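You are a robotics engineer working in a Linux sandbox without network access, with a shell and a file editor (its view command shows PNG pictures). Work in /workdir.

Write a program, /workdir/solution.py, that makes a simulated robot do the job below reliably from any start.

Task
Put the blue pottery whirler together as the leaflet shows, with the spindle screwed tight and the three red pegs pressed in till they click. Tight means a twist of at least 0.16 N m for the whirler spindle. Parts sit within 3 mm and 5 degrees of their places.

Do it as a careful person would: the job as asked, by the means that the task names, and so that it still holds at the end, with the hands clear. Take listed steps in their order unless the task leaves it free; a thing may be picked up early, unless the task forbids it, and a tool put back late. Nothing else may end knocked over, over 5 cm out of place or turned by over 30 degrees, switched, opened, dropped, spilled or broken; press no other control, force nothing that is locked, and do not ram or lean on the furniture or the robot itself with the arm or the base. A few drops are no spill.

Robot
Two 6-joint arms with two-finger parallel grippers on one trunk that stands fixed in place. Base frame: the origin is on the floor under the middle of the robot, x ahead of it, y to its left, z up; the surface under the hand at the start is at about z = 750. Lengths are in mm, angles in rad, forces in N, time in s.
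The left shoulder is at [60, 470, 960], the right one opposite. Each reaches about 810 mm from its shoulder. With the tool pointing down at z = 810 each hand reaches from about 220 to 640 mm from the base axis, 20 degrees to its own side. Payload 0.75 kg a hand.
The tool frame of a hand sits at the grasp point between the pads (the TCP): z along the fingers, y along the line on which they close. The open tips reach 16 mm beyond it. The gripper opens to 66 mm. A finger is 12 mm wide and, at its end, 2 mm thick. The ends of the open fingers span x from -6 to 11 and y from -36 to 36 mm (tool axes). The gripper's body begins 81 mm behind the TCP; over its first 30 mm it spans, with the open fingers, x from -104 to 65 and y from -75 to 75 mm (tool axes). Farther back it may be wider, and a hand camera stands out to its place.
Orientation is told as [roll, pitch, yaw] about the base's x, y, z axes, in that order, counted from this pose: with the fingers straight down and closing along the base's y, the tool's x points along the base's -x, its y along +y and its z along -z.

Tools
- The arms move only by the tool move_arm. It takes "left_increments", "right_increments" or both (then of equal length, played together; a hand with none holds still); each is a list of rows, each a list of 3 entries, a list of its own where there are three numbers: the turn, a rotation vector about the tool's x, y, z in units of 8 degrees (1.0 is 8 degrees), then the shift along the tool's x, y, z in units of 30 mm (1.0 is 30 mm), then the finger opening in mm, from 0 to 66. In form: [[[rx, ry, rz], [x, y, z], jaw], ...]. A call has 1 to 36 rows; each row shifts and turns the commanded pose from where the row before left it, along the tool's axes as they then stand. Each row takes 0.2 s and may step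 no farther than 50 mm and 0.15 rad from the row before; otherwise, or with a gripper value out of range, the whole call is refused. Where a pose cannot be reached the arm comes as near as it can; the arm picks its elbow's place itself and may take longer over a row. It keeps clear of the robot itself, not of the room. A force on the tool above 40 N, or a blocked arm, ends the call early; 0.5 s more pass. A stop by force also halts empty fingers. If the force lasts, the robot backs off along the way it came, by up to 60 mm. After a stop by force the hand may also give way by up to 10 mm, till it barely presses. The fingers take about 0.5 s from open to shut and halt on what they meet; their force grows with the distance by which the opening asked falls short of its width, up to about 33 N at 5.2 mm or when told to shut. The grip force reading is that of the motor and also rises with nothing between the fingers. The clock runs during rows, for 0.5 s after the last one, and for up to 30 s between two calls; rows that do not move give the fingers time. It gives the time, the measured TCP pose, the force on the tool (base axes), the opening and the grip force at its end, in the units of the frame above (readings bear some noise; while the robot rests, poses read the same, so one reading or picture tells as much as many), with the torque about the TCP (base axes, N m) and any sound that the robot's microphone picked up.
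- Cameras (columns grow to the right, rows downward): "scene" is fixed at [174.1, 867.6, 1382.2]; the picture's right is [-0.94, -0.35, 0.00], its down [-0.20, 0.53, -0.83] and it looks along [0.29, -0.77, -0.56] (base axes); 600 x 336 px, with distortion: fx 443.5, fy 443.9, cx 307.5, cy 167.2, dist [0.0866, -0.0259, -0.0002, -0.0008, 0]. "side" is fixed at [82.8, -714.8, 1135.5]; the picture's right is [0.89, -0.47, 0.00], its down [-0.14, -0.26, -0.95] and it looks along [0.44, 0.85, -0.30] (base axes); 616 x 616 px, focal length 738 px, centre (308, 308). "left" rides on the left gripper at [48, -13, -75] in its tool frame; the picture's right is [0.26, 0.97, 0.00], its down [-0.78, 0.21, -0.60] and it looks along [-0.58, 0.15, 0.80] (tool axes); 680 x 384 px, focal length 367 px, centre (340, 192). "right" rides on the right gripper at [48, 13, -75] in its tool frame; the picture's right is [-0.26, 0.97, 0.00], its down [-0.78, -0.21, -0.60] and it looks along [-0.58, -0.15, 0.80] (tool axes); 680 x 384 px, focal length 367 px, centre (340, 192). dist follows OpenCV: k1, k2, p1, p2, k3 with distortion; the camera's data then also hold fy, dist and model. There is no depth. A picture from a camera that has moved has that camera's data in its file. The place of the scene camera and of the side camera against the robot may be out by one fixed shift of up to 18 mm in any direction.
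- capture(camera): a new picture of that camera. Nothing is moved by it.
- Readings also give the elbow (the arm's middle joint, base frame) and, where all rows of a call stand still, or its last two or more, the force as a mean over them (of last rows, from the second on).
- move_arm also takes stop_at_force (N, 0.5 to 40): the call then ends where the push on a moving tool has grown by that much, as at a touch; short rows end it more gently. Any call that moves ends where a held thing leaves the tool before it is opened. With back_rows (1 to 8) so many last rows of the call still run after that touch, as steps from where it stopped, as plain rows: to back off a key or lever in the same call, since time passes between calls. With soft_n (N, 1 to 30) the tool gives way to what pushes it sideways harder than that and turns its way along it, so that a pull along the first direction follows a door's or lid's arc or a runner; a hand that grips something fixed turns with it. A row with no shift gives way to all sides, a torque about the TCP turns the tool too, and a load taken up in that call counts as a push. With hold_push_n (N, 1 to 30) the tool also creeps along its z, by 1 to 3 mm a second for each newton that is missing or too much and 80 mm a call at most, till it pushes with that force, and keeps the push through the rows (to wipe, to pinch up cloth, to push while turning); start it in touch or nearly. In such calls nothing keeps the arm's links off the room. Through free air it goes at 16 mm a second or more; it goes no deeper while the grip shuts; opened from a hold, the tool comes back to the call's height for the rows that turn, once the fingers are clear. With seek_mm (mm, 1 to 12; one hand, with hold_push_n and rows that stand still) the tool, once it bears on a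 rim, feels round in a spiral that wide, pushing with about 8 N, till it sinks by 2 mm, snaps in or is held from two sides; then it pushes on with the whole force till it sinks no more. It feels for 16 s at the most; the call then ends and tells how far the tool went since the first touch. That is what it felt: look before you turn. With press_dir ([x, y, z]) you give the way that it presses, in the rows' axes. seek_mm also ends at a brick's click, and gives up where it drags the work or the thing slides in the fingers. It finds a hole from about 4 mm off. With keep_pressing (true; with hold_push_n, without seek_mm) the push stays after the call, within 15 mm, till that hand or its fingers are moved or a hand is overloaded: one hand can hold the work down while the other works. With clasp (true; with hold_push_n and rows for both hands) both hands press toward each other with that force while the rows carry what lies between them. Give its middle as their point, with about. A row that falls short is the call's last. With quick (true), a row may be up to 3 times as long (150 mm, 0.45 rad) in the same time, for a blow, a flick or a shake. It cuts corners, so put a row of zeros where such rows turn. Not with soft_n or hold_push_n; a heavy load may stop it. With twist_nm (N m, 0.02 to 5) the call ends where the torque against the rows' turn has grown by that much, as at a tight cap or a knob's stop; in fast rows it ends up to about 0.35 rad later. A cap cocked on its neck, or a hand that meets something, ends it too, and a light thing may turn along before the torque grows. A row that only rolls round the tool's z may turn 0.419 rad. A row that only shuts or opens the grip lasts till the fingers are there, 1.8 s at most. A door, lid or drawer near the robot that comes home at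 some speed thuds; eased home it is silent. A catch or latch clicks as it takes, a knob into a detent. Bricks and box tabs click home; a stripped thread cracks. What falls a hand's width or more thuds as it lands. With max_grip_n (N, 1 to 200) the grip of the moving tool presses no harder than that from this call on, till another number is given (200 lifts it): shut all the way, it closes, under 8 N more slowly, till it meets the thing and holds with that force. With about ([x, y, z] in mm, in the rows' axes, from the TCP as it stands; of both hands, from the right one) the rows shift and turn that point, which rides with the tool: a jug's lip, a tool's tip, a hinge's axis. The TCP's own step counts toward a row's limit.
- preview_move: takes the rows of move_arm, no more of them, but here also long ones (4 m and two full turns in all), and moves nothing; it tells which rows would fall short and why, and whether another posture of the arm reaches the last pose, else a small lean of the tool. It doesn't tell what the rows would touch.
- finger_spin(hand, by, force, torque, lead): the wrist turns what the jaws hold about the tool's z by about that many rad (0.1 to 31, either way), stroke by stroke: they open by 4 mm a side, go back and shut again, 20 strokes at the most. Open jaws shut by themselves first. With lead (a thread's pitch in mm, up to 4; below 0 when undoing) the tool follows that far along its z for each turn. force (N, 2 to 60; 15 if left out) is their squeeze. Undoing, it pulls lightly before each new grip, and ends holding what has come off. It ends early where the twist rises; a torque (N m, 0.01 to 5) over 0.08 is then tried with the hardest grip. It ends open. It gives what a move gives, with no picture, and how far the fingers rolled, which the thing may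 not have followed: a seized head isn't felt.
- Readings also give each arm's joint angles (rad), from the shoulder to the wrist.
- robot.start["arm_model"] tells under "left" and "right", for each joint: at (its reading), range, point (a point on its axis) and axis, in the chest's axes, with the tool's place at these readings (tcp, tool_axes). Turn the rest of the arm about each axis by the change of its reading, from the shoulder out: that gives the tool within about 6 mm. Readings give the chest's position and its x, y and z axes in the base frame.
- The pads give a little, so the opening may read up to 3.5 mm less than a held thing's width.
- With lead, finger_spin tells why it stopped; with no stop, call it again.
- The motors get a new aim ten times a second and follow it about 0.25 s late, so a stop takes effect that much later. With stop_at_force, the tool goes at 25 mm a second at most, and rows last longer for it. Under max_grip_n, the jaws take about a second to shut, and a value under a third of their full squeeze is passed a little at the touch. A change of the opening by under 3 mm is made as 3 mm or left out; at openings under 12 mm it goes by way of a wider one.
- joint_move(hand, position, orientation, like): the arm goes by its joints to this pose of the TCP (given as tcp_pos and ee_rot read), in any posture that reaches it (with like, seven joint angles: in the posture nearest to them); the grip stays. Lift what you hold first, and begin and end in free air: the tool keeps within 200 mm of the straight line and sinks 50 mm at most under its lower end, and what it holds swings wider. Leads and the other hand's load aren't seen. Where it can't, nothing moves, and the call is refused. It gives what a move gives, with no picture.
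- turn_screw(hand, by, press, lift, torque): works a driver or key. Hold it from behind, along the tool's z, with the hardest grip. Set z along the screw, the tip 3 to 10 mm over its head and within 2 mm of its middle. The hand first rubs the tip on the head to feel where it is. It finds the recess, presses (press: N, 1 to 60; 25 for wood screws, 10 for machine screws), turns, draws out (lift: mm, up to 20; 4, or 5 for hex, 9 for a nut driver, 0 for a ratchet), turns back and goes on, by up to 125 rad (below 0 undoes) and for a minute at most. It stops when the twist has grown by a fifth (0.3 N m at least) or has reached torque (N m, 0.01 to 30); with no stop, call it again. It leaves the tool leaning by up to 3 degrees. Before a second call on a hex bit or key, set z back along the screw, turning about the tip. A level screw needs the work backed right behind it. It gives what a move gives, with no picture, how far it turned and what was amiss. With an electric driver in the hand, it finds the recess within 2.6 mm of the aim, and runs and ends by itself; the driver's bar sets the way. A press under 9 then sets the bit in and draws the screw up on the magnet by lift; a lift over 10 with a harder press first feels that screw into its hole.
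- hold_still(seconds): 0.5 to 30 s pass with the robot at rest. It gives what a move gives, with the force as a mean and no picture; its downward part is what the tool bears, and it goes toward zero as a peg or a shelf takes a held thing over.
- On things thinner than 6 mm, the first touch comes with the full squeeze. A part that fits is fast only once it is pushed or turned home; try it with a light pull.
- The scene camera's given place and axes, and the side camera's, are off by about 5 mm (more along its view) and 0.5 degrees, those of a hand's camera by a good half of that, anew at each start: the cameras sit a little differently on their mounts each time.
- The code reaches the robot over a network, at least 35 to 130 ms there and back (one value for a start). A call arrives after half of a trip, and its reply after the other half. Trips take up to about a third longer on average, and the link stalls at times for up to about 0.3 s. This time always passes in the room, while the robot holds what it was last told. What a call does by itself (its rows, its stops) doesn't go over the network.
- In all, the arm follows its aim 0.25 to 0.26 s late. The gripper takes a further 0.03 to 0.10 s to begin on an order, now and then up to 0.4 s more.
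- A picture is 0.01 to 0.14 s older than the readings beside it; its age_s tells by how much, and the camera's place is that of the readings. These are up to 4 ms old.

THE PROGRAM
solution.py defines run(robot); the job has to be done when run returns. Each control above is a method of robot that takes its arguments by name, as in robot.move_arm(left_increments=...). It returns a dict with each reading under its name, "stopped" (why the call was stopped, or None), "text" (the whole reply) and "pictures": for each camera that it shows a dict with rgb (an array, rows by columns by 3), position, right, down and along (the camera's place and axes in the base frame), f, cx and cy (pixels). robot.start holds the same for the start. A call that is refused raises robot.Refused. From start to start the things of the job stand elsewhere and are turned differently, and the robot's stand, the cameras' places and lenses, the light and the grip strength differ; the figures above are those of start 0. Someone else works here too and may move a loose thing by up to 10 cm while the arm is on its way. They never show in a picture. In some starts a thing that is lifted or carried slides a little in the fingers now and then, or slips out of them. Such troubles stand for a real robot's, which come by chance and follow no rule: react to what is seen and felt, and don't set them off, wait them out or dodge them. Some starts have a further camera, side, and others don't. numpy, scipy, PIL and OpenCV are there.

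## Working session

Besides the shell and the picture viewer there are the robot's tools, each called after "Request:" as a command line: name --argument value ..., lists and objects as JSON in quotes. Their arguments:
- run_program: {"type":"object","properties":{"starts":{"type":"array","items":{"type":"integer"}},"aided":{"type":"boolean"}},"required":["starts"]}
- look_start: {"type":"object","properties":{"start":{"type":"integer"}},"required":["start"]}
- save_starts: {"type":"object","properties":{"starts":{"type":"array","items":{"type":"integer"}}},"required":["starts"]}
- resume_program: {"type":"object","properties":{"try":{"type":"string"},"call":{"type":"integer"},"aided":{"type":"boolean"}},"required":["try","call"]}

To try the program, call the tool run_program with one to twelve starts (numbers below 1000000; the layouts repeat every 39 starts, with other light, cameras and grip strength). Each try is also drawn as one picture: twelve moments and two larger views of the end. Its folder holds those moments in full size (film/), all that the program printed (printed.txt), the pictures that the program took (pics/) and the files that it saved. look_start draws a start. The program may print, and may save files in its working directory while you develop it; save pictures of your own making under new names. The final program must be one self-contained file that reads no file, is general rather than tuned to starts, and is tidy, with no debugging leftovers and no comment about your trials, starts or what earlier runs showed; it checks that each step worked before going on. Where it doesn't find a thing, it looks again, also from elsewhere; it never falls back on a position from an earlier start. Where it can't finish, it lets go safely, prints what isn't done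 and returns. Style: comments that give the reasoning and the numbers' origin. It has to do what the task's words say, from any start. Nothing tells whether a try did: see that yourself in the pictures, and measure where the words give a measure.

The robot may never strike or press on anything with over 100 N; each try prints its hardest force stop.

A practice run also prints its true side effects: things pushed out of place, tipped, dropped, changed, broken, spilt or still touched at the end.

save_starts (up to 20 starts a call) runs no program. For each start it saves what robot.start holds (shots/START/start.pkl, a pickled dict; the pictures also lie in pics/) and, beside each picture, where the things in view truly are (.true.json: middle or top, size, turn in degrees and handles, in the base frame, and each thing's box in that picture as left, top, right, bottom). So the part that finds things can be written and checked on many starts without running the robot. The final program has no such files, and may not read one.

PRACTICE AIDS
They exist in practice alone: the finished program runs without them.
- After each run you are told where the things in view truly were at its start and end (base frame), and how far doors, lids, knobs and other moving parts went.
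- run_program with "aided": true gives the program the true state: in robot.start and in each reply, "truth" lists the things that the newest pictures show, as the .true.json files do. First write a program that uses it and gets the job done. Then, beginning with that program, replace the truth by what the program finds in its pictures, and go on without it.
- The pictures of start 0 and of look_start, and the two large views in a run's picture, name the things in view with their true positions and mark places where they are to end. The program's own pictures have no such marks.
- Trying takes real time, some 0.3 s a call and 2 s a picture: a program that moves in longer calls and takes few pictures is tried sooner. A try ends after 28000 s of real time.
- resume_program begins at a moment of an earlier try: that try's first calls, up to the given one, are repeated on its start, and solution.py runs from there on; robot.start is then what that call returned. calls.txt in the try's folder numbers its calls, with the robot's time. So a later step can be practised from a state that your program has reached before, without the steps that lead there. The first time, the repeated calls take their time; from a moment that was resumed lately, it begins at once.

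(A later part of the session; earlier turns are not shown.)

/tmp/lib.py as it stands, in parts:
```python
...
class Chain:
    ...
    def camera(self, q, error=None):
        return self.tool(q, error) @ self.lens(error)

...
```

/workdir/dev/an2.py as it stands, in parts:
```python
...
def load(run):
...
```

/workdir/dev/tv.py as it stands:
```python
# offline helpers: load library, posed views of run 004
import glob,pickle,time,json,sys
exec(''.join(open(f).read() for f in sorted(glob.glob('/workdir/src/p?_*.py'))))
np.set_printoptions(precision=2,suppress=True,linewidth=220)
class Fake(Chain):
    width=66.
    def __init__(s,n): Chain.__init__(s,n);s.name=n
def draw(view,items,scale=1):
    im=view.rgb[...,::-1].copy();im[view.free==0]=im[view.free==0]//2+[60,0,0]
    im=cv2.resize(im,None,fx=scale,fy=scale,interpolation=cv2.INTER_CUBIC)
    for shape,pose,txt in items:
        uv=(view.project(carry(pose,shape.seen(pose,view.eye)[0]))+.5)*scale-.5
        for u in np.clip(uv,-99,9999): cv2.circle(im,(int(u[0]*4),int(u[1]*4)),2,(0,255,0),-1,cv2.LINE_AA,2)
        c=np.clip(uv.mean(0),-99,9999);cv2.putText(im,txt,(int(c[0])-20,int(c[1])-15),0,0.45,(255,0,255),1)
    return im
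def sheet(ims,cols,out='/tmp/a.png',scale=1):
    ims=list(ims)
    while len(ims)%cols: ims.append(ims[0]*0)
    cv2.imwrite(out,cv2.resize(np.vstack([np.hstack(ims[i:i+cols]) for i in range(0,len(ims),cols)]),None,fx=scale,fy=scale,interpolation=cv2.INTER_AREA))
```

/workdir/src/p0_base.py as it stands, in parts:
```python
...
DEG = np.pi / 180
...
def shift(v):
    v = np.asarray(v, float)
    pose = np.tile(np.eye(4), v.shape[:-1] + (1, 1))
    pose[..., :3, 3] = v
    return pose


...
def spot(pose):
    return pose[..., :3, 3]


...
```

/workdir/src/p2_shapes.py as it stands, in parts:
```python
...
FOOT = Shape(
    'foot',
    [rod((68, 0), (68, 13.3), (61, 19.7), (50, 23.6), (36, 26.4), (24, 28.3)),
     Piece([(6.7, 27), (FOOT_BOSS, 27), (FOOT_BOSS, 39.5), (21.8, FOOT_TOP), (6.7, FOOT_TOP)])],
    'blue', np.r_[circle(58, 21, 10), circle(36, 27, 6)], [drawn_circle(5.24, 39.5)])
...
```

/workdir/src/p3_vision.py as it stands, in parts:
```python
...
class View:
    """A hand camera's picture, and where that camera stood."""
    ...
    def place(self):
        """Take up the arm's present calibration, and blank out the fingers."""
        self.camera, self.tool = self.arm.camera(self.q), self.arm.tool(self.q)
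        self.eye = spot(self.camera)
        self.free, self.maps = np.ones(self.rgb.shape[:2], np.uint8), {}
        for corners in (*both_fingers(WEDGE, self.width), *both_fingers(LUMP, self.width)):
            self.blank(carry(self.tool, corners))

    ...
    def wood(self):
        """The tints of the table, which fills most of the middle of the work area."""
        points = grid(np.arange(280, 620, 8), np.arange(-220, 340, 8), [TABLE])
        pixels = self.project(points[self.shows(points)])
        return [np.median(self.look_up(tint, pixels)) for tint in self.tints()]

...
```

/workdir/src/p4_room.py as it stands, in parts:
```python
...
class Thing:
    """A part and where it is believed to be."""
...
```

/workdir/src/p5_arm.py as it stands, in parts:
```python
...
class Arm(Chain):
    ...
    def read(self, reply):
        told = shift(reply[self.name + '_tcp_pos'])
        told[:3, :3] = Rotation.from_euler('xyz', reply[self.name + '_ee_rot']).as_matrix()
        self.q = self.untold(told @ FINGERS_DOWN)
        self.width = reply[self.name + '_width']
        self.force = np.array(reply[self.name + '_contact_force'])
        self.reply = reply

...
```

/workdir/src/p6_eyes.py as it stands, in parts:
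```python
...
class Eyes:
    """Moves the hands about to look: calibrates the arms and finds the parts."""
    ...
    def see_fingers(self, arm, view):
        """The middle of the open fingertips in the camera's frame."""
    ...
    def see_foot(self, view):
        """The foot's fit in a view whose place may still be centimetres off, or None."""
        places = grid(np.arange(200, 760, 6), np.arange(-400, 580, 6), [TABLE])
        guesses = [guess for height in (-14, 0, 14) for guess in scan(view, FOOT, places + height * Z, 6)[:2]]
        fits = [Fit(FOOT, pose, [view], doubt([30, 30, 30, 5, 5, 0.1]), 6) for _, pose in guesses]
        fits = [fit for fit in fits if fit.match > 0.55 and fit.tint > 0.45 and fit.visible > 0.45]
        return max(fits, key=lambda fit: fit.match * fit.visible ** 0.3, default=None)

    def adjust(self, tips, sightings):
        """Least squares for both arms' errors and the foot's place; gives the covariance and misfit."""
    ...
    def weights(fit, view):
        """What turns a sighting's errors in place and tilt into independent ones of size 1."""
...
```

Request:
run_program --starts '[1,7,13,27,32,24]'

```text
start 1: the program crashed; ended at 101 s after 32 calls; force stops 0; side effects: none; picture: runs/009_start1/film.png
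truly, at the start (base frame, mm): bearing washer middle [449.0, -305.0, 779.0], turned 96.0 degrees; ball ring middle [524.0, -297.0, 780.0], turned 96.0 degrees; bearing washer middle [598.0, -289.0, 779.0], turned 96.0 degrees; spoked whirler head middle [570.0, 175.0, 770.0], turned -178.0 degrees; whirler spindle middle [455.0, -194.0, 772.0], turned 0.0 degrees; centring peg middle [630.0, -47.0, 758.0], turned 118.0 degrees; centring peg middle [397.0, 42.0, 758.0], turned -169.0 degrees; centring peg middle [330.0, -200.0, 758.0], turned -89.0 degrees; cast whirler foot middle [510.0, -35.0, 771.0], turned -90.0 degrees; whirler parts board middle [535.0, -266.0, 765.0], turned -84.0 degrees
truly, at the end (base frame, mm): bearing washer middle [449.0, -305.0, 779.0], turned 96.0 degrees; ball ring middle [524.0, -297.0, 780.0], turned 96.0 degrees; bearing washer middle [598.0, -289.0, 779.0], turned 96.0 degrees; spoked whirler head middle [570.0, 175.0, 770.0], turned -178.0 degrees; whirler spindle middle [455.0, -194.0, 772.0], turned 0.0 degrees; centring peg middle [630.0, -47.0, 758.0], turned 118.0 degrees; centring peg middle [397.0, 42.0, 758.0], turned -169.0 degrees; centring peg middle [330.0, -200.0, 758.0], turned -89.0 degrees; cast whirler foot middle [510.0, -35.0, 771.0], turned -90.0 degrees; whirler parts board middle [535.0, -266.0, 765.0], turned -84.0 degrees; leaflet middle [793.0, -71.0, 883.0], turned -88.0 degrees
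3s calib right [foot [508.93 -44.95 740.2 ] z[-0.04  0.06  1.  ] m0.79 v0.95 t0.95] [ 0.02  0.08  0.03 -0.05 -0.09 -0.01  0.   -0.   -0.   -0.18 -0.14]
4s calib right [foot [510.31 -18.08 757.55] z[-0.02 -0.04  1.  ] m0.91 v0.97 t0.98] rms0.83
5s calib right [foot [483.36 -38.7  740.23] z[0.04 0.04 1.  ] m0.88 v0.92 t0.84] rms2.14
6s calib right [foot [505.85 -22.37 752.88] z[-0.04 -0.    1.  ] m0.69 v1.00 t0.78] rms3.08
7s calib right [foot [505.   -21.71 749.36] z[0.01 0.01 1.  ] m0.94 v0.94 t0.95] rms2.94
7s calib right [foot [502.61 -19.06 749.74] z[-0.    0.01  1.  ] m0.91 v0.89 t0.87] rms2.70
8s calib right [foot [502.63 -17.75 750.19] z[ 0. -0.  1.] m0.91 v1.00 t0.98] rms2.69
9s calib left [foot [505.01 -32.78 744.83] z[-0.02 -0.05  1.  ] m0.94 v1.00 t0.89] rms2.55
9s calib left [foot [528.62 -30.46 752.51] z[-0.03 -0.02  1.  ] m0.88 v1.00 t0.92] rms2.44
10s calib left [foot [512.53 -34.89 752.21] z[-0.02  0.02  1.  ] m0.65 v0.99 t0.80] rms2.60
11s calib left [foot [512.59 -32.28 752.94] z[0.   0.02 1.  ] m0.88 v0.88 t0.94] rms2.97
12s calib left [foot [513.9  -28.99 750.38] z[-0.    0.01  1.  ] m0.64 v0.85 t0.78] rms2.93
13s calib left [foot [514.78 -29.77 749.36] z[-0.   -0.01  1.  ] m0.73 v0.95 t0.86] rms2.87
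14s calib left [foot [515.6  -29.97 750.51] z[ 0.01 -0.    1.  ] m0.74 v0.88 t0.80] rms2.90
Traceback (most recent call last):
  File "solution.py", line 1056, in run
    e.calibrate()
    ~~~~~~~~~~~^^
  File "solution.py", line 946, in calibrate
    self.find_foot()
    ~~~~~~~~~~~~~~^^
  File "solution.py", line 994, in find_foot
    views = [self.explore(self.views)]
             ~~~~~~~~~~~~^^^^^^^^^^^^
  File "solution.py", line 1020, in explore
    gain = shown(arm.camera(q), inland(wide[0])) @ need
                                       ~~~~^^^
IndexError: list index out of range

start 7: the program ran to its end; ended at 153 s after 52 calls; force stops 0; side effects: none; picture: runs/009_start7/film.png
truly, at the start (base frame, mm): bearing washer middle [337.0, -121.0, 779.0], turned 82.0 degrees; ball ring middle [411.0, -131.0, 780.0], turned 82.0 degrees; bearing washer middle [486.0, -141.0, 779.0], turned 82.0 degrees; spoked whirler head middle [460.0, 312.0, 770.0], turned -83.0 degrees; whirler spindle middle [369.0, 10.0, 763.0], turned -86.0 degrees; centring peg middle [333.0, 69.0, 758.0], turned 86.0 degrees; centring peg middle [574.0, 95.0, 758.0], turned 145.0 degrees; centring peg middle [560.0, 37.0, 758.0], turned -50.0 degrees; whirler parts board middle [430.0, -103.0, 765.0], turned -98.0 degrees; cast whirler foot middle [460.0, 115.0, 771.0], turned -90.0 degrees
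truly, at the end (base frame, mm): bearing washer middle [337.0, -121.0, 779.0], turned 82.0 degrees; ball ring middle [411.0, -131.0, 780.0], turned 82.0 degrees; bearing washer middle [486.0, -141.0, 779.0], turned 82.0 degrees; spoked whirler head middle [460.0, 312.0, 770.0], turned -83.0 degrees; whirler spindle middle [369.0, 10.0, 763.0], turned -86.0 degrees; centring peg middle [333.0, 69.0, 758.0], turned 86.0 degrees; centring peg middle [574.0, 95.0, 758.0], turned 145.0 degrees; centring peg middle [560.0, 37.0, 758.0], turned -50.0 degrees; whirler parts board middle [430.0, -103.0, 765.0], turned -98.0 degrees
2s calib right [foot [455.29 109.8  747.8 ] z[0.06 0.01 1.  ] m0.93 v0.93 t0.98] [-0.05 -0.02 -0.04  0.04  0.05  0.02 -0.01 -0.    0.04 -0.07  0.17]
3s calib right [foot [470.54 124.2  756.68] z[ 0.01 -0.03  1.  ] m0.92 v1.00 t0.91] rms0.20
4s calib right [foot [469.06 113.78 751.67] z[0.01 0.01 1.  ] m0.89 v1.00 t0.86] rms0.60
4s calib right [foot [468.46 115.77 749.65] z[-0.    0.01  1.  ] m0.88 v1.00 t0.98] rms0.81
5s calib right [foot [469.04 116.4  749.81] z[-0.  0.  1.] m0.88 v0.84 t0.97] rms0.83
6s calib right [foot [468.53 115.75 750.15] z[ 0. -0.  1.] m0.88 v0.96 t0.84] rms0.87
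7s calib right [foot [469.59 115.32 750.39] z[-0.  0.  1.] m0.94 v0.96 t0.98] rms0.85
8s calib left [foot [468.27 120.47 752.71] z[-0.05 -0.06  1.  ] m0.92 v0.92 t0.98] rms0.80
8s calib left [foot [469.59 116.99 750.1 ] z[-0.02 -0.02  1.  ] m0.82 v1.00 t0.98] rms0.77
9s calib left [foot [466.99 119.29 750.13] z[ 0.01 -0.    1.  ] m0.87 v0.90 t0.87] rms0.80
10s calib left [foot [466.45 117.78 749.96] z[-0. -0.  1.] m0.85 v1.00 t0.98] rms0.82
10s calib left [foot [467.36 117.01 749.76] z[ 0.01 -0.01  1.  ] m0.84 v1.00 t0.87] rms0.88
11s calib left [foot [466.84 116.92 749.68] z[-0.  0.  1.] m0.86 v0.96 t0.98] rms0.87
12s calib left [foot [466.57 117.62 750.19] z[ 0. -0.  1.] m0.89 v0.95 t0.93] rms0.86
left [-2.19 -0.26  0.24  4.08 -0.52  0.59] [1.88 0.51 0.82] [ 0.09  0.04 -0.03] [ 0.06  0.07 -1.4 ] [-0.23 -0.02  0.  ]
right [ 0.22  0.43 -0.03 -0.37 -2.31 -2.84] [-0.67 -1.51 -0.1 ] [ 0.08 -0.   -0.08] [-0.06 -0.07 -0.46] [ 0.01 -0.35  0.  ]
16s leaflet [leaflet [676.81  54.16 754.77] z[ 0.5  -0.02  0.86] m0.74 v0.16 t0.99]
16s explore left [ 535.21  369.51 1172.59]
17s explore right [ 463.61 -261.56 1143.74]
17s explore left [ 267.27  209.49 1050.43]
17s explore right [ 591.76 -339.89 1105.7 ]
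18s explore left [ 560.86  142.49 1123.62]
18s explore left [ 139.21  106.34 1126.89]
19s explore right [ 267.34 -410.02 1117.92]

start 13: the program ran to its end; ended at 143 s after 51 calls; force stops 0; side effects: none; picture: runs/009_start13/film.png
truly, at the start (base frame, mm): bearing washer middle [396.0, -76.0, 779.0], turned 90.0 degrees; ball ring middle [471.0, -77.0, 780.0], turned 90.0 degrees; bearing washer middle [546.0, -77.0, 779.0], turned 90.0 degrees; spoked whirler head middle [438.0, 304.0, 770.0], turned -93.0 degrees; whirler spindle middle [304.0, 157.0, 763.0], turned 34.0 degrees; centring peg middle [640.0, -145.0, 758.0], turned 166.0 degrees; centring peg middle [281.0, 46.0, 758.0], turned -127.0 degrees; centring peg middle [594.0, 64.0, 758.0], turned -178.0 degrees; cast whirler foot middle [460.0, 115.0, 771.0], turned -90.0 degrees; whirler parts board middle [487.0, -47.0, 765.0], turned -90.0 degrees; leaflet middle [750.0, 205.0, 883.0], turned -87.0 degrees
truly, at the end (base frame, mm): bearing washer middle [396.0, -76.0, 779.0], turned 90.0 degrees; ball ring middle [471.0, -77.0, 780.0], turned 90.0 degrees; bearing washer middle [546.0, -77.0, 779.0], turned 90.0 degrees; spoked whirler head middle [438.0, 304.0, 770.0], turned -93.0 degrees; whirler spindle middle [304.0, 157.0, 763.0], turned 34.0 degrees; centring peg middle [640.0, -145.0, 758.0], turned 166.0 degrees; centring peg middle [281.0, 46.0, 758.0], turned -127.0 degrees; centring peg middle [594.0, 64.0, 758.0], turned -178.0 degrees; cast whirler foot middle [460.0, 115.0, 771.0], turned -90.0 degrees; leaflet middle [750.0, 205.0, 883.0], turned -87.0 degrees; whirler parts board middle [487.0, -47.0, 765.0], turned -90.0 degrees
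4s calib right [foot [459.9  124.77 753.27] z[-0.06  0.01  1.  ] m0.84 v0.94 t0.98] [ 0.12  0.14  0.05  0.02 -0.06  0.11  0.01  0.   -0.03 -0.   -0.19]
5s calib right [foot [429.71 132.4  742.84] z[0.04 0.01 1.  ] m0.93 v1.00 t0.75] rms0.47
6s calib right [foot [436.45 124.89 747.28] z[0.01 0.02 1.  ] m0.95 v0.82 t0.81] rms0.90
6s calib right [foot [439.91 129.99 749.62] z[-0.01  0.    1.  ] m0.89 v1.00 t0.78] rms0.94
7s calib right [foot [439.3  130.09 750.02] z[-0.    0.01  1.  ] m0.87 v0.97 t0.86] rms0.90
8s calib right [foot [439.37 130.29 749.81] z[ 0.01 -0.    1.  ] m0.93 v0.97 t0.86] rms0.95
8s calib right [foot [440.2  130.55 748.62] z[ 0.01 -0.    1.  ] m0.87 v1.00 t0.86] rms1.03
9s calib left [foot [463.56 127.12 743.92] z[-0.03 -0.07  1.  ] m0.91 v0.90 t0.97] rms0.97
10s calib left [foot [468.27 116.67 749.43] z[-0.01 -0.02  1.  ] m0.93 v0.94 t0.97] rms0.94
11s calib left [foot [467.82 114.67 750.38] z[-0.01  0.01  1.  ] m0.76 v1.00 t0.86] rms0.98
12s calib left [foot [465.51 113.73 749.92] z[-0.01  0.    1.  ] m0.90 v1.00 t0.98] rms0.96
13s calib left [foot [464.62 113.81 749.97] z[-0.   -0.01  1.  ] m0.89 v0.83 t0.93] rms0.98
14s calib left [foot [465.74 114.33 749.87] z[ 0.01 -0.    1.  ] m0.91 v1.00 t0.82] rms1.02
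14s calib left [foot [466.   114.04 749.73] z[0.01 0.   1.  ] m0.92 v0.91 t0.77] rms1.04
left [-1.48 -0.08 -0.04  3.73 -0.87 -0.62] [-3.36 -3.91 -1.75] [0.03 0.21 0.06] [-0.02  0.11 -0.19] [-0.21  0.06  0.  ]
right [-2.46 -0.09  0.65  4.74  0.65 -2.06] [ 0.73  1.32 -3.68] [-0.13 -0.28 -0.08] [ 0.02 -0.11 -1.12] [ 0.37 -0.26 -0.  ]
18s leaflet [leaflet [662.6  203.75 754.17] z[0.51 0.02 0.86] m0.81 v0.20 t0.99]
18s explore left [ 436.08  415.43 1168.31]
18s explore right [ 480.01 -263.75 1148.85]
19s explore right [ 614.32 -235.21 1149.08]
19s explore left [ 509.48  326.41 1103.02]
20s explore right [ 237.43  -85.33 1152.43]
20s explore left [ 260.65  469.78 1136.8 ]
20s explore left [ 453.71  198.68 1092.05]

start 27: the program ran to its end; ended at 209 s after 64 calls; force stops 0; side effects: none; picture: runs/009_start27/film.png
truly, at the start (base frame, mm): bearing washer middle [360.0, -15.0, 779.0], turned 90.0 degrees; ball ring middle [435.0, -15.0, 780.0], turned 90.0 degrees; bearing washer middle [510.0, -15.0, 779.0], turned 90.0 degrees; spoked whirler head middle [518.0, 413.0, 770.0], turned 158.0 degrees; whirler spindle middle [512.0, -86.0, 763.0], turned 158.0 degrees; centring peg middle [363.0, 102.0, 758.0], turned -1.0 degrees; centring peg middle [607.0, 143.0, 758.0], turned 129.0 degrees; centring peg middle [326.0, 264.0, 758.0], turned 25.0 degrees; whirler parts board middle [450.0, 15.0, 765.0], turned -90.0 degrees; cast whirler foot middle [460.0, 215.0, 771.0], turned -90.0 degrees
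truly, at the end (base frame, mm): bearing washer middle [360.0, -15.0, 779.0], turned 90.0 degrees; ball ring middle [435.0, -15.0, 780.0], turned 90.0 degrees; bearing washer middle [510.0, -15.0, 779.0], turned 90.0 degrees; spoked whirler head middle [518.0, 413.0, 770.0], turned 158.0 degrees; whirler spindle middle [512.0, -86.0, 763.0], turned 158.0 degrees; centring peg middle [363.0, 102.0, 758.0], turned -1.0 degrees; centring peg middle [607.0, 143.0, 758.0], turned 129.0 degrees; centring peg middle [326.0, 264.0, 758.0], turned 25.0 degrees; cast whirler foot middle [460.0, 215.0, 771.0], turned -90.0 degrees
3s calib right [foot [458.76 213.72 749.28] z[ 0.06 -0.04  1.  ] m0.90 v1.00 t0.85] [ 0.12 -0.07 -0.21  0.05 -0.04 -0.03 -0.    0.   -0.    0.09  0.13]
4s calib right [foot [480.23 202.59 750.85] z[-0.    0.01  1.  ] m0.93 v1.00 t0.58] rms0.36
5s calib right [foot [472.02 201.15 748.07] z[0.   0.02 1.  ] m0.85 v0.87 t0.56] rms0.54
5s calib right [foot [470.65 205.87 751.5 ] z[-0.  0.  1.] m0.91 v1.00 t0.48] rms0.90
6s calib right [foot [474.56 206.16 750.8 ] z[ 0. -0.  1.] m0.89 v0.97 t0.57] rms0.92
7s calib right [foot [474.73 206.72 750.08] z[ 0. -0.  1.] m0.88 v0.89 t0.62] rms0.90
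8s calib right [foot [475.42 208.22 750.44] z[ 0.01 -0.    1.  ] m0.92 v1.00 t0.59] rms1.04
9s calib left [foot [454.1  220.79 750.96] z[ 0.03 -0.01  1.  ] m0.84 v0.85 t0.98] rms0.98
9s calib left [foot [464.43 210.41 752.69] z[0.02 0.02 1.  ] m0.84 v1.00 t0.98] rms0.94
10s calib left [foot [465.56 214.94 748.84] z[ 0. -0.  1.] m0.86 v1.00 t0.82] rms0.97
11s calib left [foot [465.47 211.01 750.03] z[-0.  0.  1.] m0.87 v1.00 t0.79] rms0.94
12s calib left [foot [464.92 211.99 750.01] z[-0.01  0.01  1.  ] m0.90 v0.92 t0.98] rms0.99
13s calib left [foot [465.42 211.17 750.29] z[ 0. -0.  1.] m0.96 v0.91 t0.80] rms1.00
14s calib left [foot [463.98 211.67 750.14] z[ 0.   -0.01  1.  ] m0.89 v0.96 t0.94] rms1.01
left [ 0.91 -0.1  -0.55 -1.26 -1.45 -0.43] [-3.03  1.61  6.45] [-0.1   0.11  0.01] [-0.   -0.05 -3.36] [-0.05  0.13 -0.  ]
right [ 0.83 -0.21 -0.32 -3.8   0.57 -0.35] [-0.87  1.63  0.52] [-0.02  0.16 -0.03] [ 0.    0.05 -3.84] [-0.05  0.2   0.  ]
17s leaflet [leaflet [674.07 204.49 756.12] z[ 0.49 -0.04  0.87] m0.96 v0.30 t0.52]
20s leaflet [leaflet [675.  204.6 755.7] z[ 0.49 -0.04  0.87] m0.95 v0.28 t0.46]
23s leaflet [leaflet [674.68 203.75 755.82] z[ 0.49 -0.04  0.87] m0.94 v0.29 t0.51]
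25s leaflet [leaflet [674.89 203.79 755.74] z[ 0.49 -0.04  0.87] m0.94 v0.30 t0.54]
27s explore right [ 213.94 -191.66 1149.27]
27s explore left [ 232.92  507.28 1153.  ]
27s explore right [ 246.72  -59.56 1157.36]
28s explore right [ 317.02 -172.24 1105.55]
28s explore left [ 251.78  428.34 1135.05]
29s explore left [ 183.98  484.75 1114.33]
29s explore right [ 191.39 -261.75 1127.12]

start 32: the program crashed; ended at 89 s after 31 calls; force stops 0; side effects: none; picture: runs/009_start32/film.png
truly, at the start (base frame, mm): bearing washer middle [356.0, -221.0, 779.0], turned 89.0 degrees; ball ring middle [431.0, -223.0, 780.0], turned 89.0 degrees; bearing washer middle [506.0, -225.0, 779.0], turned 89.0 degrees; spoked whirler head middle [547.0, 211.0, 770.0], turned -36.0 degrees; whirler spindle middle [371.0, -48.0, 763.0], turned -52.0 degrees; centring peg middle [530.0, -294.0, 758.0], turned 101.0 degrees; centring peg middle [436.0, -297.0, 758.0], turned 152.0 degrees; centring peg middle [377.0, 64.0, 758.0], turned -167.0 degrees; cast whirler foot middle [510.0, 15.0, 771.0], turned -90.0 degrees; whirler parts board middle [446.0, -194.0, 765.0], turned -91.0 degrees; leaflet middle [783.0, -67.0, 883.0], turned -93.0 degrees
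truly, at the end (base frame, mm): bearing washer middle [356.0, -221.0, 779.0], turned 89.0 degrees; ball ring middle [431.0, -223.0, 780.0], turned 89.0 degrees; bearing washer middle [506.0, -225.0, 779.0], turned 89.0 degrees; spoked whirler head middle [547.0, 211.0, 770.0], turned -36.0 degrees; whirler spindle middle [371.0, -48.0, 763.0], turned -52.0 degrees; centring peg middle [436.0, -297.0, 758.0], turned 152.0 degrees; centring peg middle [377.0, 64.0, 758.0], turned -167.0 degrees; cast whirler foot middle [510.0, 15.0, 771.0], turned -90.0 degrees; whirler parts board middle [446.0, -194.0, 765.0], turned -91.0 degrees; leaflet middle [783.0, -67.0, 883.0], turned -93.0 degrees
3s calib right [foot [510.36  13.43 742.66] z[0.01 0.   1.  ] m0.70 v0.83 t0.98] [-0.08  0.09  0.21 -0.04 -0.02  0.13  0.01  0.   -0.01  0.04 -0.01]
3s calib right [foot [524.72  16.49 767.99] z[-0.04 -0.01  1.  ] m0.92 v1.00 t0.79] rms1.97
4s calib right [foot [508.76   6.26 753.12] z[ 0.02 -0.01  1.  ] m0.93 v1.00 t0.80] rms1.67
5s calib right [foot [509.53  10.87 758.71] z[-0.01 -0.01  1.  ] m0.86 v0.92 t0.80] rms3.27
5s calib right [foot [510.9   12.87 749.57] z[ 0.01 -0.01  1.  ] m0.93 v0.85 t0.98] rms3.19
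6s calib right [foot [504.65  18.47 750.54] z[-0.01  0.    1.  ] m0.86 v1.00 t0.84] rms3.08
6s calib right [foot [504.89  17.56 749.15] z[-0.01  0.    1.  ] m0.88 v1.00 t0.88] rms2.92
7s calib left [foot [502.7    4.43 763.92] z[0.08 0.11 0.99] m0.98 v0.88 t0.97] rms2.75
8s calib left [foot [504.75  21.29 753.18] z[-0.04 -0.02  1.  ] m0.68 v0.96 t0.86] rms2.73
9s calib left [foot [521.89   8.56 759.  ] z[-0.02  0.05  1.  ] m0.97 v1.00 t0.75] rms3.29
10s calib left [foot [508.91  17.29 748.65] z[0.   0.01 1.  ] m0.91 v0.94 t0.74] rms3.29
10s calib left [foot [507.58  14.72 749.96] z[0. 0. 1.] m0.95 v0.94 t0.90] rms3.23
11s calib left [foot [506.95  14.67 749.95] z[0. 0. 1.] m0.82 v0.93 t0.95] rms2.99
12s calib left [foot [507.42  15.03 749.97] z[ 0. -0.  1.] m0.97 v0.96 t0.95] rms2.89
Traceback (most recent call last):
  File "solution.py", line 1056, in run
    e.calibrate()
    ~~~~~~~~~~~^^
  File "solution.py", line 946, in calibrate
    self.find_foot()
    ~~~~~~~~~~~~~~^^
  File "solution.py", line 994, in find_foot
    views = [self.explore(self.views)]
             ~~~~~~~~~~~~^^^^^^^^^^^^
  File "solution.py", line 1020, in explore
    gain = shown(arm.camera(q), inland(wide[0])) @ need
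                                       ~~~~^^^
IndexError: list index out of range

start 24: the program ran to its end; ended at 141 s after 49 calls; force stops 0; side effects: none; picture: runs/009_start24/film.png
truly, at the start (base frame, mm): bearing washer middle [346.0, -83.0, 779.0], turned 82.0 degrees; ball ring middle [421.0, -94.0, 780.0], turned 82.0 degrees; bearing washer middle [495.0, -105.0, 779.0], turned 82.0 degrees; spoked whirler head middle [423.0, 320.0, 770.0], turned -126.0 degrees; whirler spindle middle [659.0, -173.0, 763.0], turned 152.0 degrees; centring peg middle [566.0, 134.0, 758.0], turned 178.0 degrees; centring peg middle [299.0, 171.0, 758.0], turned -162.0 degrees; centring peg middle [446.0, -159.0, 758.0], turned 3.0 degrees; whirler parts board middle [440.0, -67.0, 765.0], turned -98.0 degrees; cast whirler foot middle [460.0, 115.0, 771.0], turned -90.0 degrees
truly, at the end (base frame, mm): bearing washer middle [346.0, -83.0, 779.0], turned 82.0 degrees; ball ring middle [421.0, -94.0, 780.0], turned 82.0 degrees; bearing washer middle [495.0, -105.0, 779.0], turned 82.0 degrees; spoked whirler head middle [423.0, 320.0, 770.0], turned -126.0 degrees; whirler spindle middle [659.0, -173.0, 763.0], turned 152.0 degrees; centring peg middle [566.0, 134.0, 758.0], turned 178.0 degrees; centring peg middle [299.0, 171.0, 758.0], turned -162.0 degrees; centring peg middle [446.0, -159.0, 758.0], turned 3.0 degrees; cast whirler foot middle [460.0, 115.0, 771.0], turned -90.0 degrees
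4s calib right [foot [460.14 109.58 748.09] z[0.01 0.01 1.  ] m0.89 v0.94 t0.95] [-0.07  0.01  0.04  0.01 -0.02  0.13 -0.01 -0.    0.01 -0.04  0.06]
5s calib right [foot [466.96 117.62 753.26] z[ 0.   -0.01  1.  ] m0.90 v1.00 t0.76] rms0.35
6s calib right [foot [459.63 108.74 747.27] z[0.02 0.02 1.  ] m0.86 v0.87 t0.81] rms0.81
6s calib right [foot [463.85 114.73 751.17] z[-0.01 -0.    1.  ] m0.94 v1.00 t0.75] rms0.93
7s calib right [foot [465.33 114.98 750.09] z[-0.  0.  1.] m0.86 v1.00 t0.81] rms0.90
8s calib right [foot [464.25 114.16 749.91] z[-0.  0.  1.] m0.87 v0.95 t0.87] rms0.87
9s calib right [foot [465.13 114.56 749.54] z[-0.   -0.01  1.  ] m0.93 v0.88 t0.77] rms0.93
9s calib left [foot [463.67 123.01 751.08] z[-0.   -0.03  1.  ] m0.97 v0.92 t0.98] rms0.88
10s calib left [foot [467.26 109.3  753.27] z[0.01 0.02 1.  ] m0.90 v1.00 t0.98] rms0.84
11s calib left [foot [466.57 116.38 749.62] z[ 0. -0.  1.] m0.90 v0.90 t0.85] rms0.85
12s calib left [foot [466.34 112.28 750.05] z[-0.  0.  1.] m0.89 v0.98 t0.98] rms0.84
12s calib left [foot [466.88 112.99 750.12] z[-0.01  0.01  1.  ] m0.80 v0.97 t0.84] rms0.88
13s calib left [foot [466.15 113.   749.75] z[-0. -0.  1.] m0.91 v0.96 t0.98] rms0.87
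14s calib left [foot [465.85 112.2  750.17] z[ 0. -0.  1.] m0.97 v0.94 t0.96] rms0.90
left [-0.03 -0.2  -0.23  0.75 -1.49 -1.25] [ 2.04 -0.36 -1.23] [0.04 0.13 0.05] [-0.    0.01 -0.75] [-0.01  0.23  0.  ]
right [-0.17 -0.06  0.06 -0.58 -1.02 -0.37] [ 0.33  0.96 -3.59] [ 0.18  0.12 -0.02] [ 0.   -0.01 -1.97] [ 0.09  0.1  -0.  ]
18s leaflet [leaflet [660.46 156.84 754.88] z[0.5  0.01 0.86] m0.92 v0.22 t1.00]
18s explore left [ 486.54  375.66 1116.29]
19s explore right [ 289.93 -216.08 1124.86]
19s explore left [ 507.98  291.28 1069.39]
19s explore left [ 244.93  477.34 1166.85]
20s explore right [ 544.15 -153.5  1056.96]
20s explore right [ 331.65 -165.84 1120.62]
20s explore left [ 365.97  442.74 1059.23]
```

```bash
cd /workdir; for d in runs/009_*; do echo $d; grep -v "calib" $d/printed.txt | grep -v explore; grep calib $d/printed.txt | tail -1; grep -c calib $d/printed.txt; done
```

```text
runs/009_start1
Traceback (most recent call last):
  File "solution.py", line 1056, in run
    self.find_foot()
    ~~~~~~~~~~~~~~^^
  File "solution.py", line 994, in find_foot
    gain = shown(arm.camera(q), inland(wide[0])) @ need
                                       ~~~~^^^
IndexError: list index out of range
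  File "solution.py", line 946, in calibrate
16
runs/009_start13
left [-1.48 -0.08 -0.04  3.73 -0.87 -0.62] [-3.36 -3.91 -1.75] [0.03 0.21 0.06] [-0.02  0.11 -0.19] [-0.21  0.06  0.  ]
right [-2.46 -0.09  0.65  4.74  0.65 -2.06] [ 0.73  1.32 -3.68] [-0.13 -0.28 -0.08] [ 0.02 -0.11 -1.12] [ 0.37 -0.26 -0.  ]
18s leaflet [leaflet [662.6  203.75 754.17] z[0.51 0.02 0.86] m0.81 v0.20 t0.99]
14s calib left [foot [466.   114.04 749.73] z[0.01 0.   1.  ] m0.92 v0.91 t0.77] rms1.04
14
runs/009_start24
left [-0.03 -0.2  -0.23  0.75 -1.49 -1.25] [ 2.04 -0.36 -1.23] [0.04 0.13 0.05] [-0.    0.01 -0.75] [-0.01  0.23  0.  ]
right [-0.17 -0.06  0.06 -0.58 -1.02 -0.37] [ 0.33  0.96 -3.59] [ 0.18  0.12 -0.02] [ 0.   -0.01 -1.97] [ 0.09  0.1  -0.  ]
18s leaflet [leaflet [660.46 156.84 754.88] z[0.5  0.01 0.86] m0.92 v0.22 t1.00]
14s calib left [foot [465.85 112.2  750.17] z[ 0. -0.  1.] m0.97 v0.94 t0.96] rms0.90
14
runs/009_start27
left [ 0.91 -0.1  -0.55 -1.26 -1.45 -0.43] [-3.03  1.61  6.45] [-0.1   0.11  0.01] [-0.   -0.05 -3.36] [-0.05  0.13 -0.  ]
right [ 0.83 -0.21 -0.32 -3.8   0.57 -0.35] [-0.87  1.63  0.52] [-0.02  0.16 -0.03] [ 0.    0.05 -3.84] [-0.05  0.2   0.  ]
17s leaflet [leaflet [674.07 204.49 756.12] z[ 0.49 -0.04  0.87] m0.96 v0.30 t0.52]
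20s leaflet [leaflet [675.  204.6 755.7] z[ 0.49 -0.04  0.87] m0.95 v0.28 t0.46]
23s leaflet [leaflet [674.68 203.75 755.82] z[ 0.49 -0.04  0.87] m0.94 v0.29 t0.51]
25s leaflet [leaflet [674.89 203.79 755.74] z[ 0.49 -0.04  0.87] m0.94 v0.30 t0.54]
14s calib left [foot [463.98 211.67 750.14] z[ 0.   -0.01  1.  ] m0.89 v0.96 t0.94] rms1.01
14
runs/009_start32
Traceback (most recent call last):
  File "solution.py", line 1056, in run
    self.find_foot()
    ~~~~~~~~~~~~~~^^
  File "solution.py", line 994, in find_foot
    gain = shown(arm.camera(q), inland(wide[0])) @ need
                                       ~~~~^^^
IndexError: list index out of range
  File "solution.py", line 946, in calibrate
16
runs/009_start7
left [-2.19 -0.26  0.24  4.08 -0.52  0.59] [1.88 0.51 0.82] [ 0.09  0.04 -0.03] [ 0.06  0.07 -1.4 ] [-0.23 -0.02  0.  ]
right [ 0.22  0.43 -0.03 -0.37 -2.31 -2.84] [-0.67 -1.51 -0.1 ] [ 0.08 -0.   -0.08] [-0.06 -0.07 -0.46] [ 0.01 -0.35  0.  ]
16s leaflet [leaflet [676.81  54.16 754.77] z[ 0.5  -0.02  0.86] m0.74 v0.16 t0.99]
12s calib left [foot [466.57 117.62 750.19] z[ 0. -0.  1.] m0.89 v0.95 t0.93] rms0.86
14
```

```bash
cd /workdir; cat runs/009_start32/pics/$(ls runs/009_start32/pics | grep right.json | sed -n 2p); cat >> dev/tv.py <<'E'
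def run_pics(run,hands=('left','right')):
    out=[]
    for f in sorted(glob.glob(f'/workdir/runs/{run}/pics/*.json')):
        h=f[:-5].split('_')[-1]
        if h in hands:
            p=json.load(open(f));p=p.get('camera',p) if 'position' not in p else p
            p={k:np.array(v) if isinstance(v,list) else v for k,v in p.items()};p['rgb']=cv2.imread(f[:-4]+'png')[...,::-1].copy();p['file']=f
            out.append((h,p))
    return out
E
cat > /tmp/t.py <<'E'
exec(open('/workdir/dev/tv.py').read())
ims=[]
for run in ('009_start1','009_start32'):
    P=run_pics(run);e=Eyes.__new__(Eyes);e.left,e.right=e.arms=Fake('left'),Fake('right');A={a.name:a for a in e.arms};tips={};S=[]
    for h,p in P:
        a=A[h];v=View(p,a)
        if a not in tips: tips[a]=e.see_fingers(a,v);v.place();a.wood=v.wood();continue
        f=e.see_foot(v)
        if f: S.append((a,v.q,inv(v.camera)@f.pose,e.weights(f,v)));ims.append(draw(v,[(FOOT,f.pose,'')]));print(h,v.q,spot(f.pose),round(f.match,2))
    e.foot=Thing(FOOT,shift([500,0,750]));c,m=e.adjust(tips,S);c,m=e.adjust(tips,S)
    for a in e.arms: print(a.name,a.error[:6]/DEG,a.error[6:9],a.error[9:12]/DEG,a.error[12:15],a.error[15:]/DEG)
    for a,q,seen,w in S: F=a.camera(q)@seen;print(a.name,spot(F)-spot(e.foot.pose),F[:2,2]/DEG)
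    pickle.dump(([(a.name,q,s,w) for a,q,s,w in S],{a.name:t for a,t in tips.items()}),open(f'/tmp/S_{run}.pkl','wb'))
sheet(ims[14:],4,scale=.6)
E
OMP_NUM_THREADS=1 python3 /tmp/t.py
```

```text
{"position": [403.3, 77.8, 961.7], "right": [0.9271, -0.0098, 0.3747], "down": [-0.1895, -0.8747, 0.4461], "along": [0.3234, -0.4846, -0.8128], "f": 367.4, "cx": 340.0, "cy": 192.0, "age_s": 0.018}right [0.65 0.81 0.9  0.36 1.16 1.99] [508.93 -44.95 740.2 ] 0.79
right [ 1.05  0.48  1.8  -1.55  0.57 -1.37] [515.95 -15.98 760.79] 0.92
right [ 0.58  0.39  1.95  1.1   0.49 -1.11] [492.02 -25.27 737.27] 0.9
right [ 0.88  0.45  1.96 -2.33  0.37 -0.24] [508.72 -12.72 756.17] 0.94
right [ 0.58  0.93  0.7   0.19  1.38 -1.97] [513.25 -44.45 736.7 ] 0.9
right [ 1.17  1.02  0.75 -1.    1.35 -2.37] [522.7  -26.66 767.72] 0.92
left [ 0.77  0.73  1.09  0.03  1.03 -1.17] [505.07 -32.72 744.84] 0.94
left [0.67 0.26 2.15 2.43 0.58 0.3 ] [509.65 -47.78 754.94] 0.87
left [ 1.26  0.94  0.97 -1.02  1.03  2.9 ] [517.62 -33.8  761.68] 0.93
left [0.55 0.9  1.01 0.84 0.94 2.49] [502.82 -33.19 740.81] 0.89
left [ 1.19  0.96  0.94 -0.95  1.27 -0.34] [509.53 -33.36 755.33] 0.64
left [ 1.19  0.65  1.66 -1.51  0.87  0.06] [512.77 -41.74 755.32] 0.91
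left [ 1.06  0.92  0.81 -0.36  1.18  1.08] [514.5  -34.65 753.35] 0.92
left [-1.12 -0.57  0.71  1.82 -1.32  2.75] [ 0.26 -2.28 -1.48] [-0.1   0.17 -0.07] [ 0.01  0.07 -2.19] [-0.01 -0.05  0.  ]
right [-1.7   0.08 -0.08  4.89 -1.16 -2.39] [ 2.08  2.93 -0.12] [-0.08 -0.24 -0.1 ] [-0.01 -0.07  2.38] [-0.03  0.01 -0.  ]
right [-0.33 -0.28  0.13] [-1.76 -0.72]
right [0.15 0.22 0.05] [0.11 0.01]
right [ 0.17 -0.16 -0.05] [-0.16 -0.08]
right [ 0.25  0.04 -0.31] [0.18 0.13]
right [-0.64  0.17 -0.09] [-0.12  0.51]
right [0.33 0.18 0.02] [ 0.11 -0.14]
left [0.05 0.13 0.28] [-0.09 -0.19]
left [ 0.05 -0.31 -0.18] [-0.04 -0.45]
left [ 0.79  0.3  -0.29] [0.24 0.2 ]
left [-0.14 -0.63 -0.26] [-0.15 -0.01]
left [-2.24  2.38  0.85] [-0.39  1.19]
left [-0.06 -0.48 -0.23] [ 0.37 -0.3 ]
left [0.12 0.22 0.4 ] [0.18 0.14]
right [ 1.02  0.88  0.81 -0.27  1.14  2.39] [510.36  13.43 742.66] 0.7
right [ 0.75  0.31  2.19  2.4   0.46 -1.02] [518.13  10.18 760.99] 0.69
right [ 1.14  0.58  1.74 -1.44  0.83 -0.25] [510.25   6.46 744.91] 0.92
right [ 0.5   1.    0.76  0.68  1.41 -0.58] [509.87  21.22 761.12] 0.85
right [ 1.03  1.04  0.57 -0.44  1.23  2.73] [505.58  13.67 748.22] 0.92
right [0.47 0.69 1.49 1.29 0.66 2.39] [516.12  15.85 757.6 ] 0.86
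right [0.33 0.2  1.91 1.22 0.56 2.59] [516.28  16.78 757.98] 0.87
left [0.66 0.98 0.57 0.39 1.33 2.19] [502.64   4.3  764.07] 0.98
left [ 0.84  0.31  2.06 -1.85  0.36 -0.15] [523.93  45.02 751.95] 0.7
left [ 0.96  0.66  1.33 -0.32  0.94  0.56] [502.72  26.81 739.27] 0.91
left [ 1.11  1.    0.84 -0.76  1.45 -0.59] [498.65  30.19 727.77] 0.94
left [ 0.89  0.5   1.75 -1.38  0.35 -1.43] [518.44  37.25 745.45] 0.84
left [ 0.92  0.52  1.86 -2.05  0.35 -1.68] [524.01  44.62 744.88] 0.95
left [ 2.88  0.46 -0.03 -7.41 -0.18 -0.08] [ 3.08 -2.99 -6.8 ] [-0.03 -0.29  0.02] [-0.07 -0.08 -0.04] [ 0.1  -0.19 -0.  ]
right [ 0.69  0.22  0.4  -2.07 -0.29  2.61] [ 1.2   1.11 -4.78] [0.03 0.24 0.08] [0.07 0.08 0.61] [ 0.1 -0.1  0. ]
right [ 4.77 -2.31 -5.7 ] [-0.78  0.06]
right [-3.97 -1.73  2.06] [-0.67  0.23]
right [ 0.07  0.37 -0.25] [0.51 0.06]
right [-0.17  0.06 -0.08] [0.05 0.17]
right [0.15 0.07 0.31] [ 0.42 -0.31]
right [0.05 0.19 0.11] [-0.06  0.  ]
right [ 0.19  0.65 -0.36] [-0.14  0.14]
left [-0.18  0.06 -0.12] [-0.04  0.09]
left [-4.11  2.64  2.66] [-1.56 -0.58]
left [ 0.54 -0.16 -0.33] [0.19 0.06]
left [ 0.11 -0.16 -0.08] [0.03 0.09]
left [-0.19  0.11 -0.15] [-0.01  0.08]
left [ 0.07 -0.21  0.03] [ 0.16 -0.01]
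```

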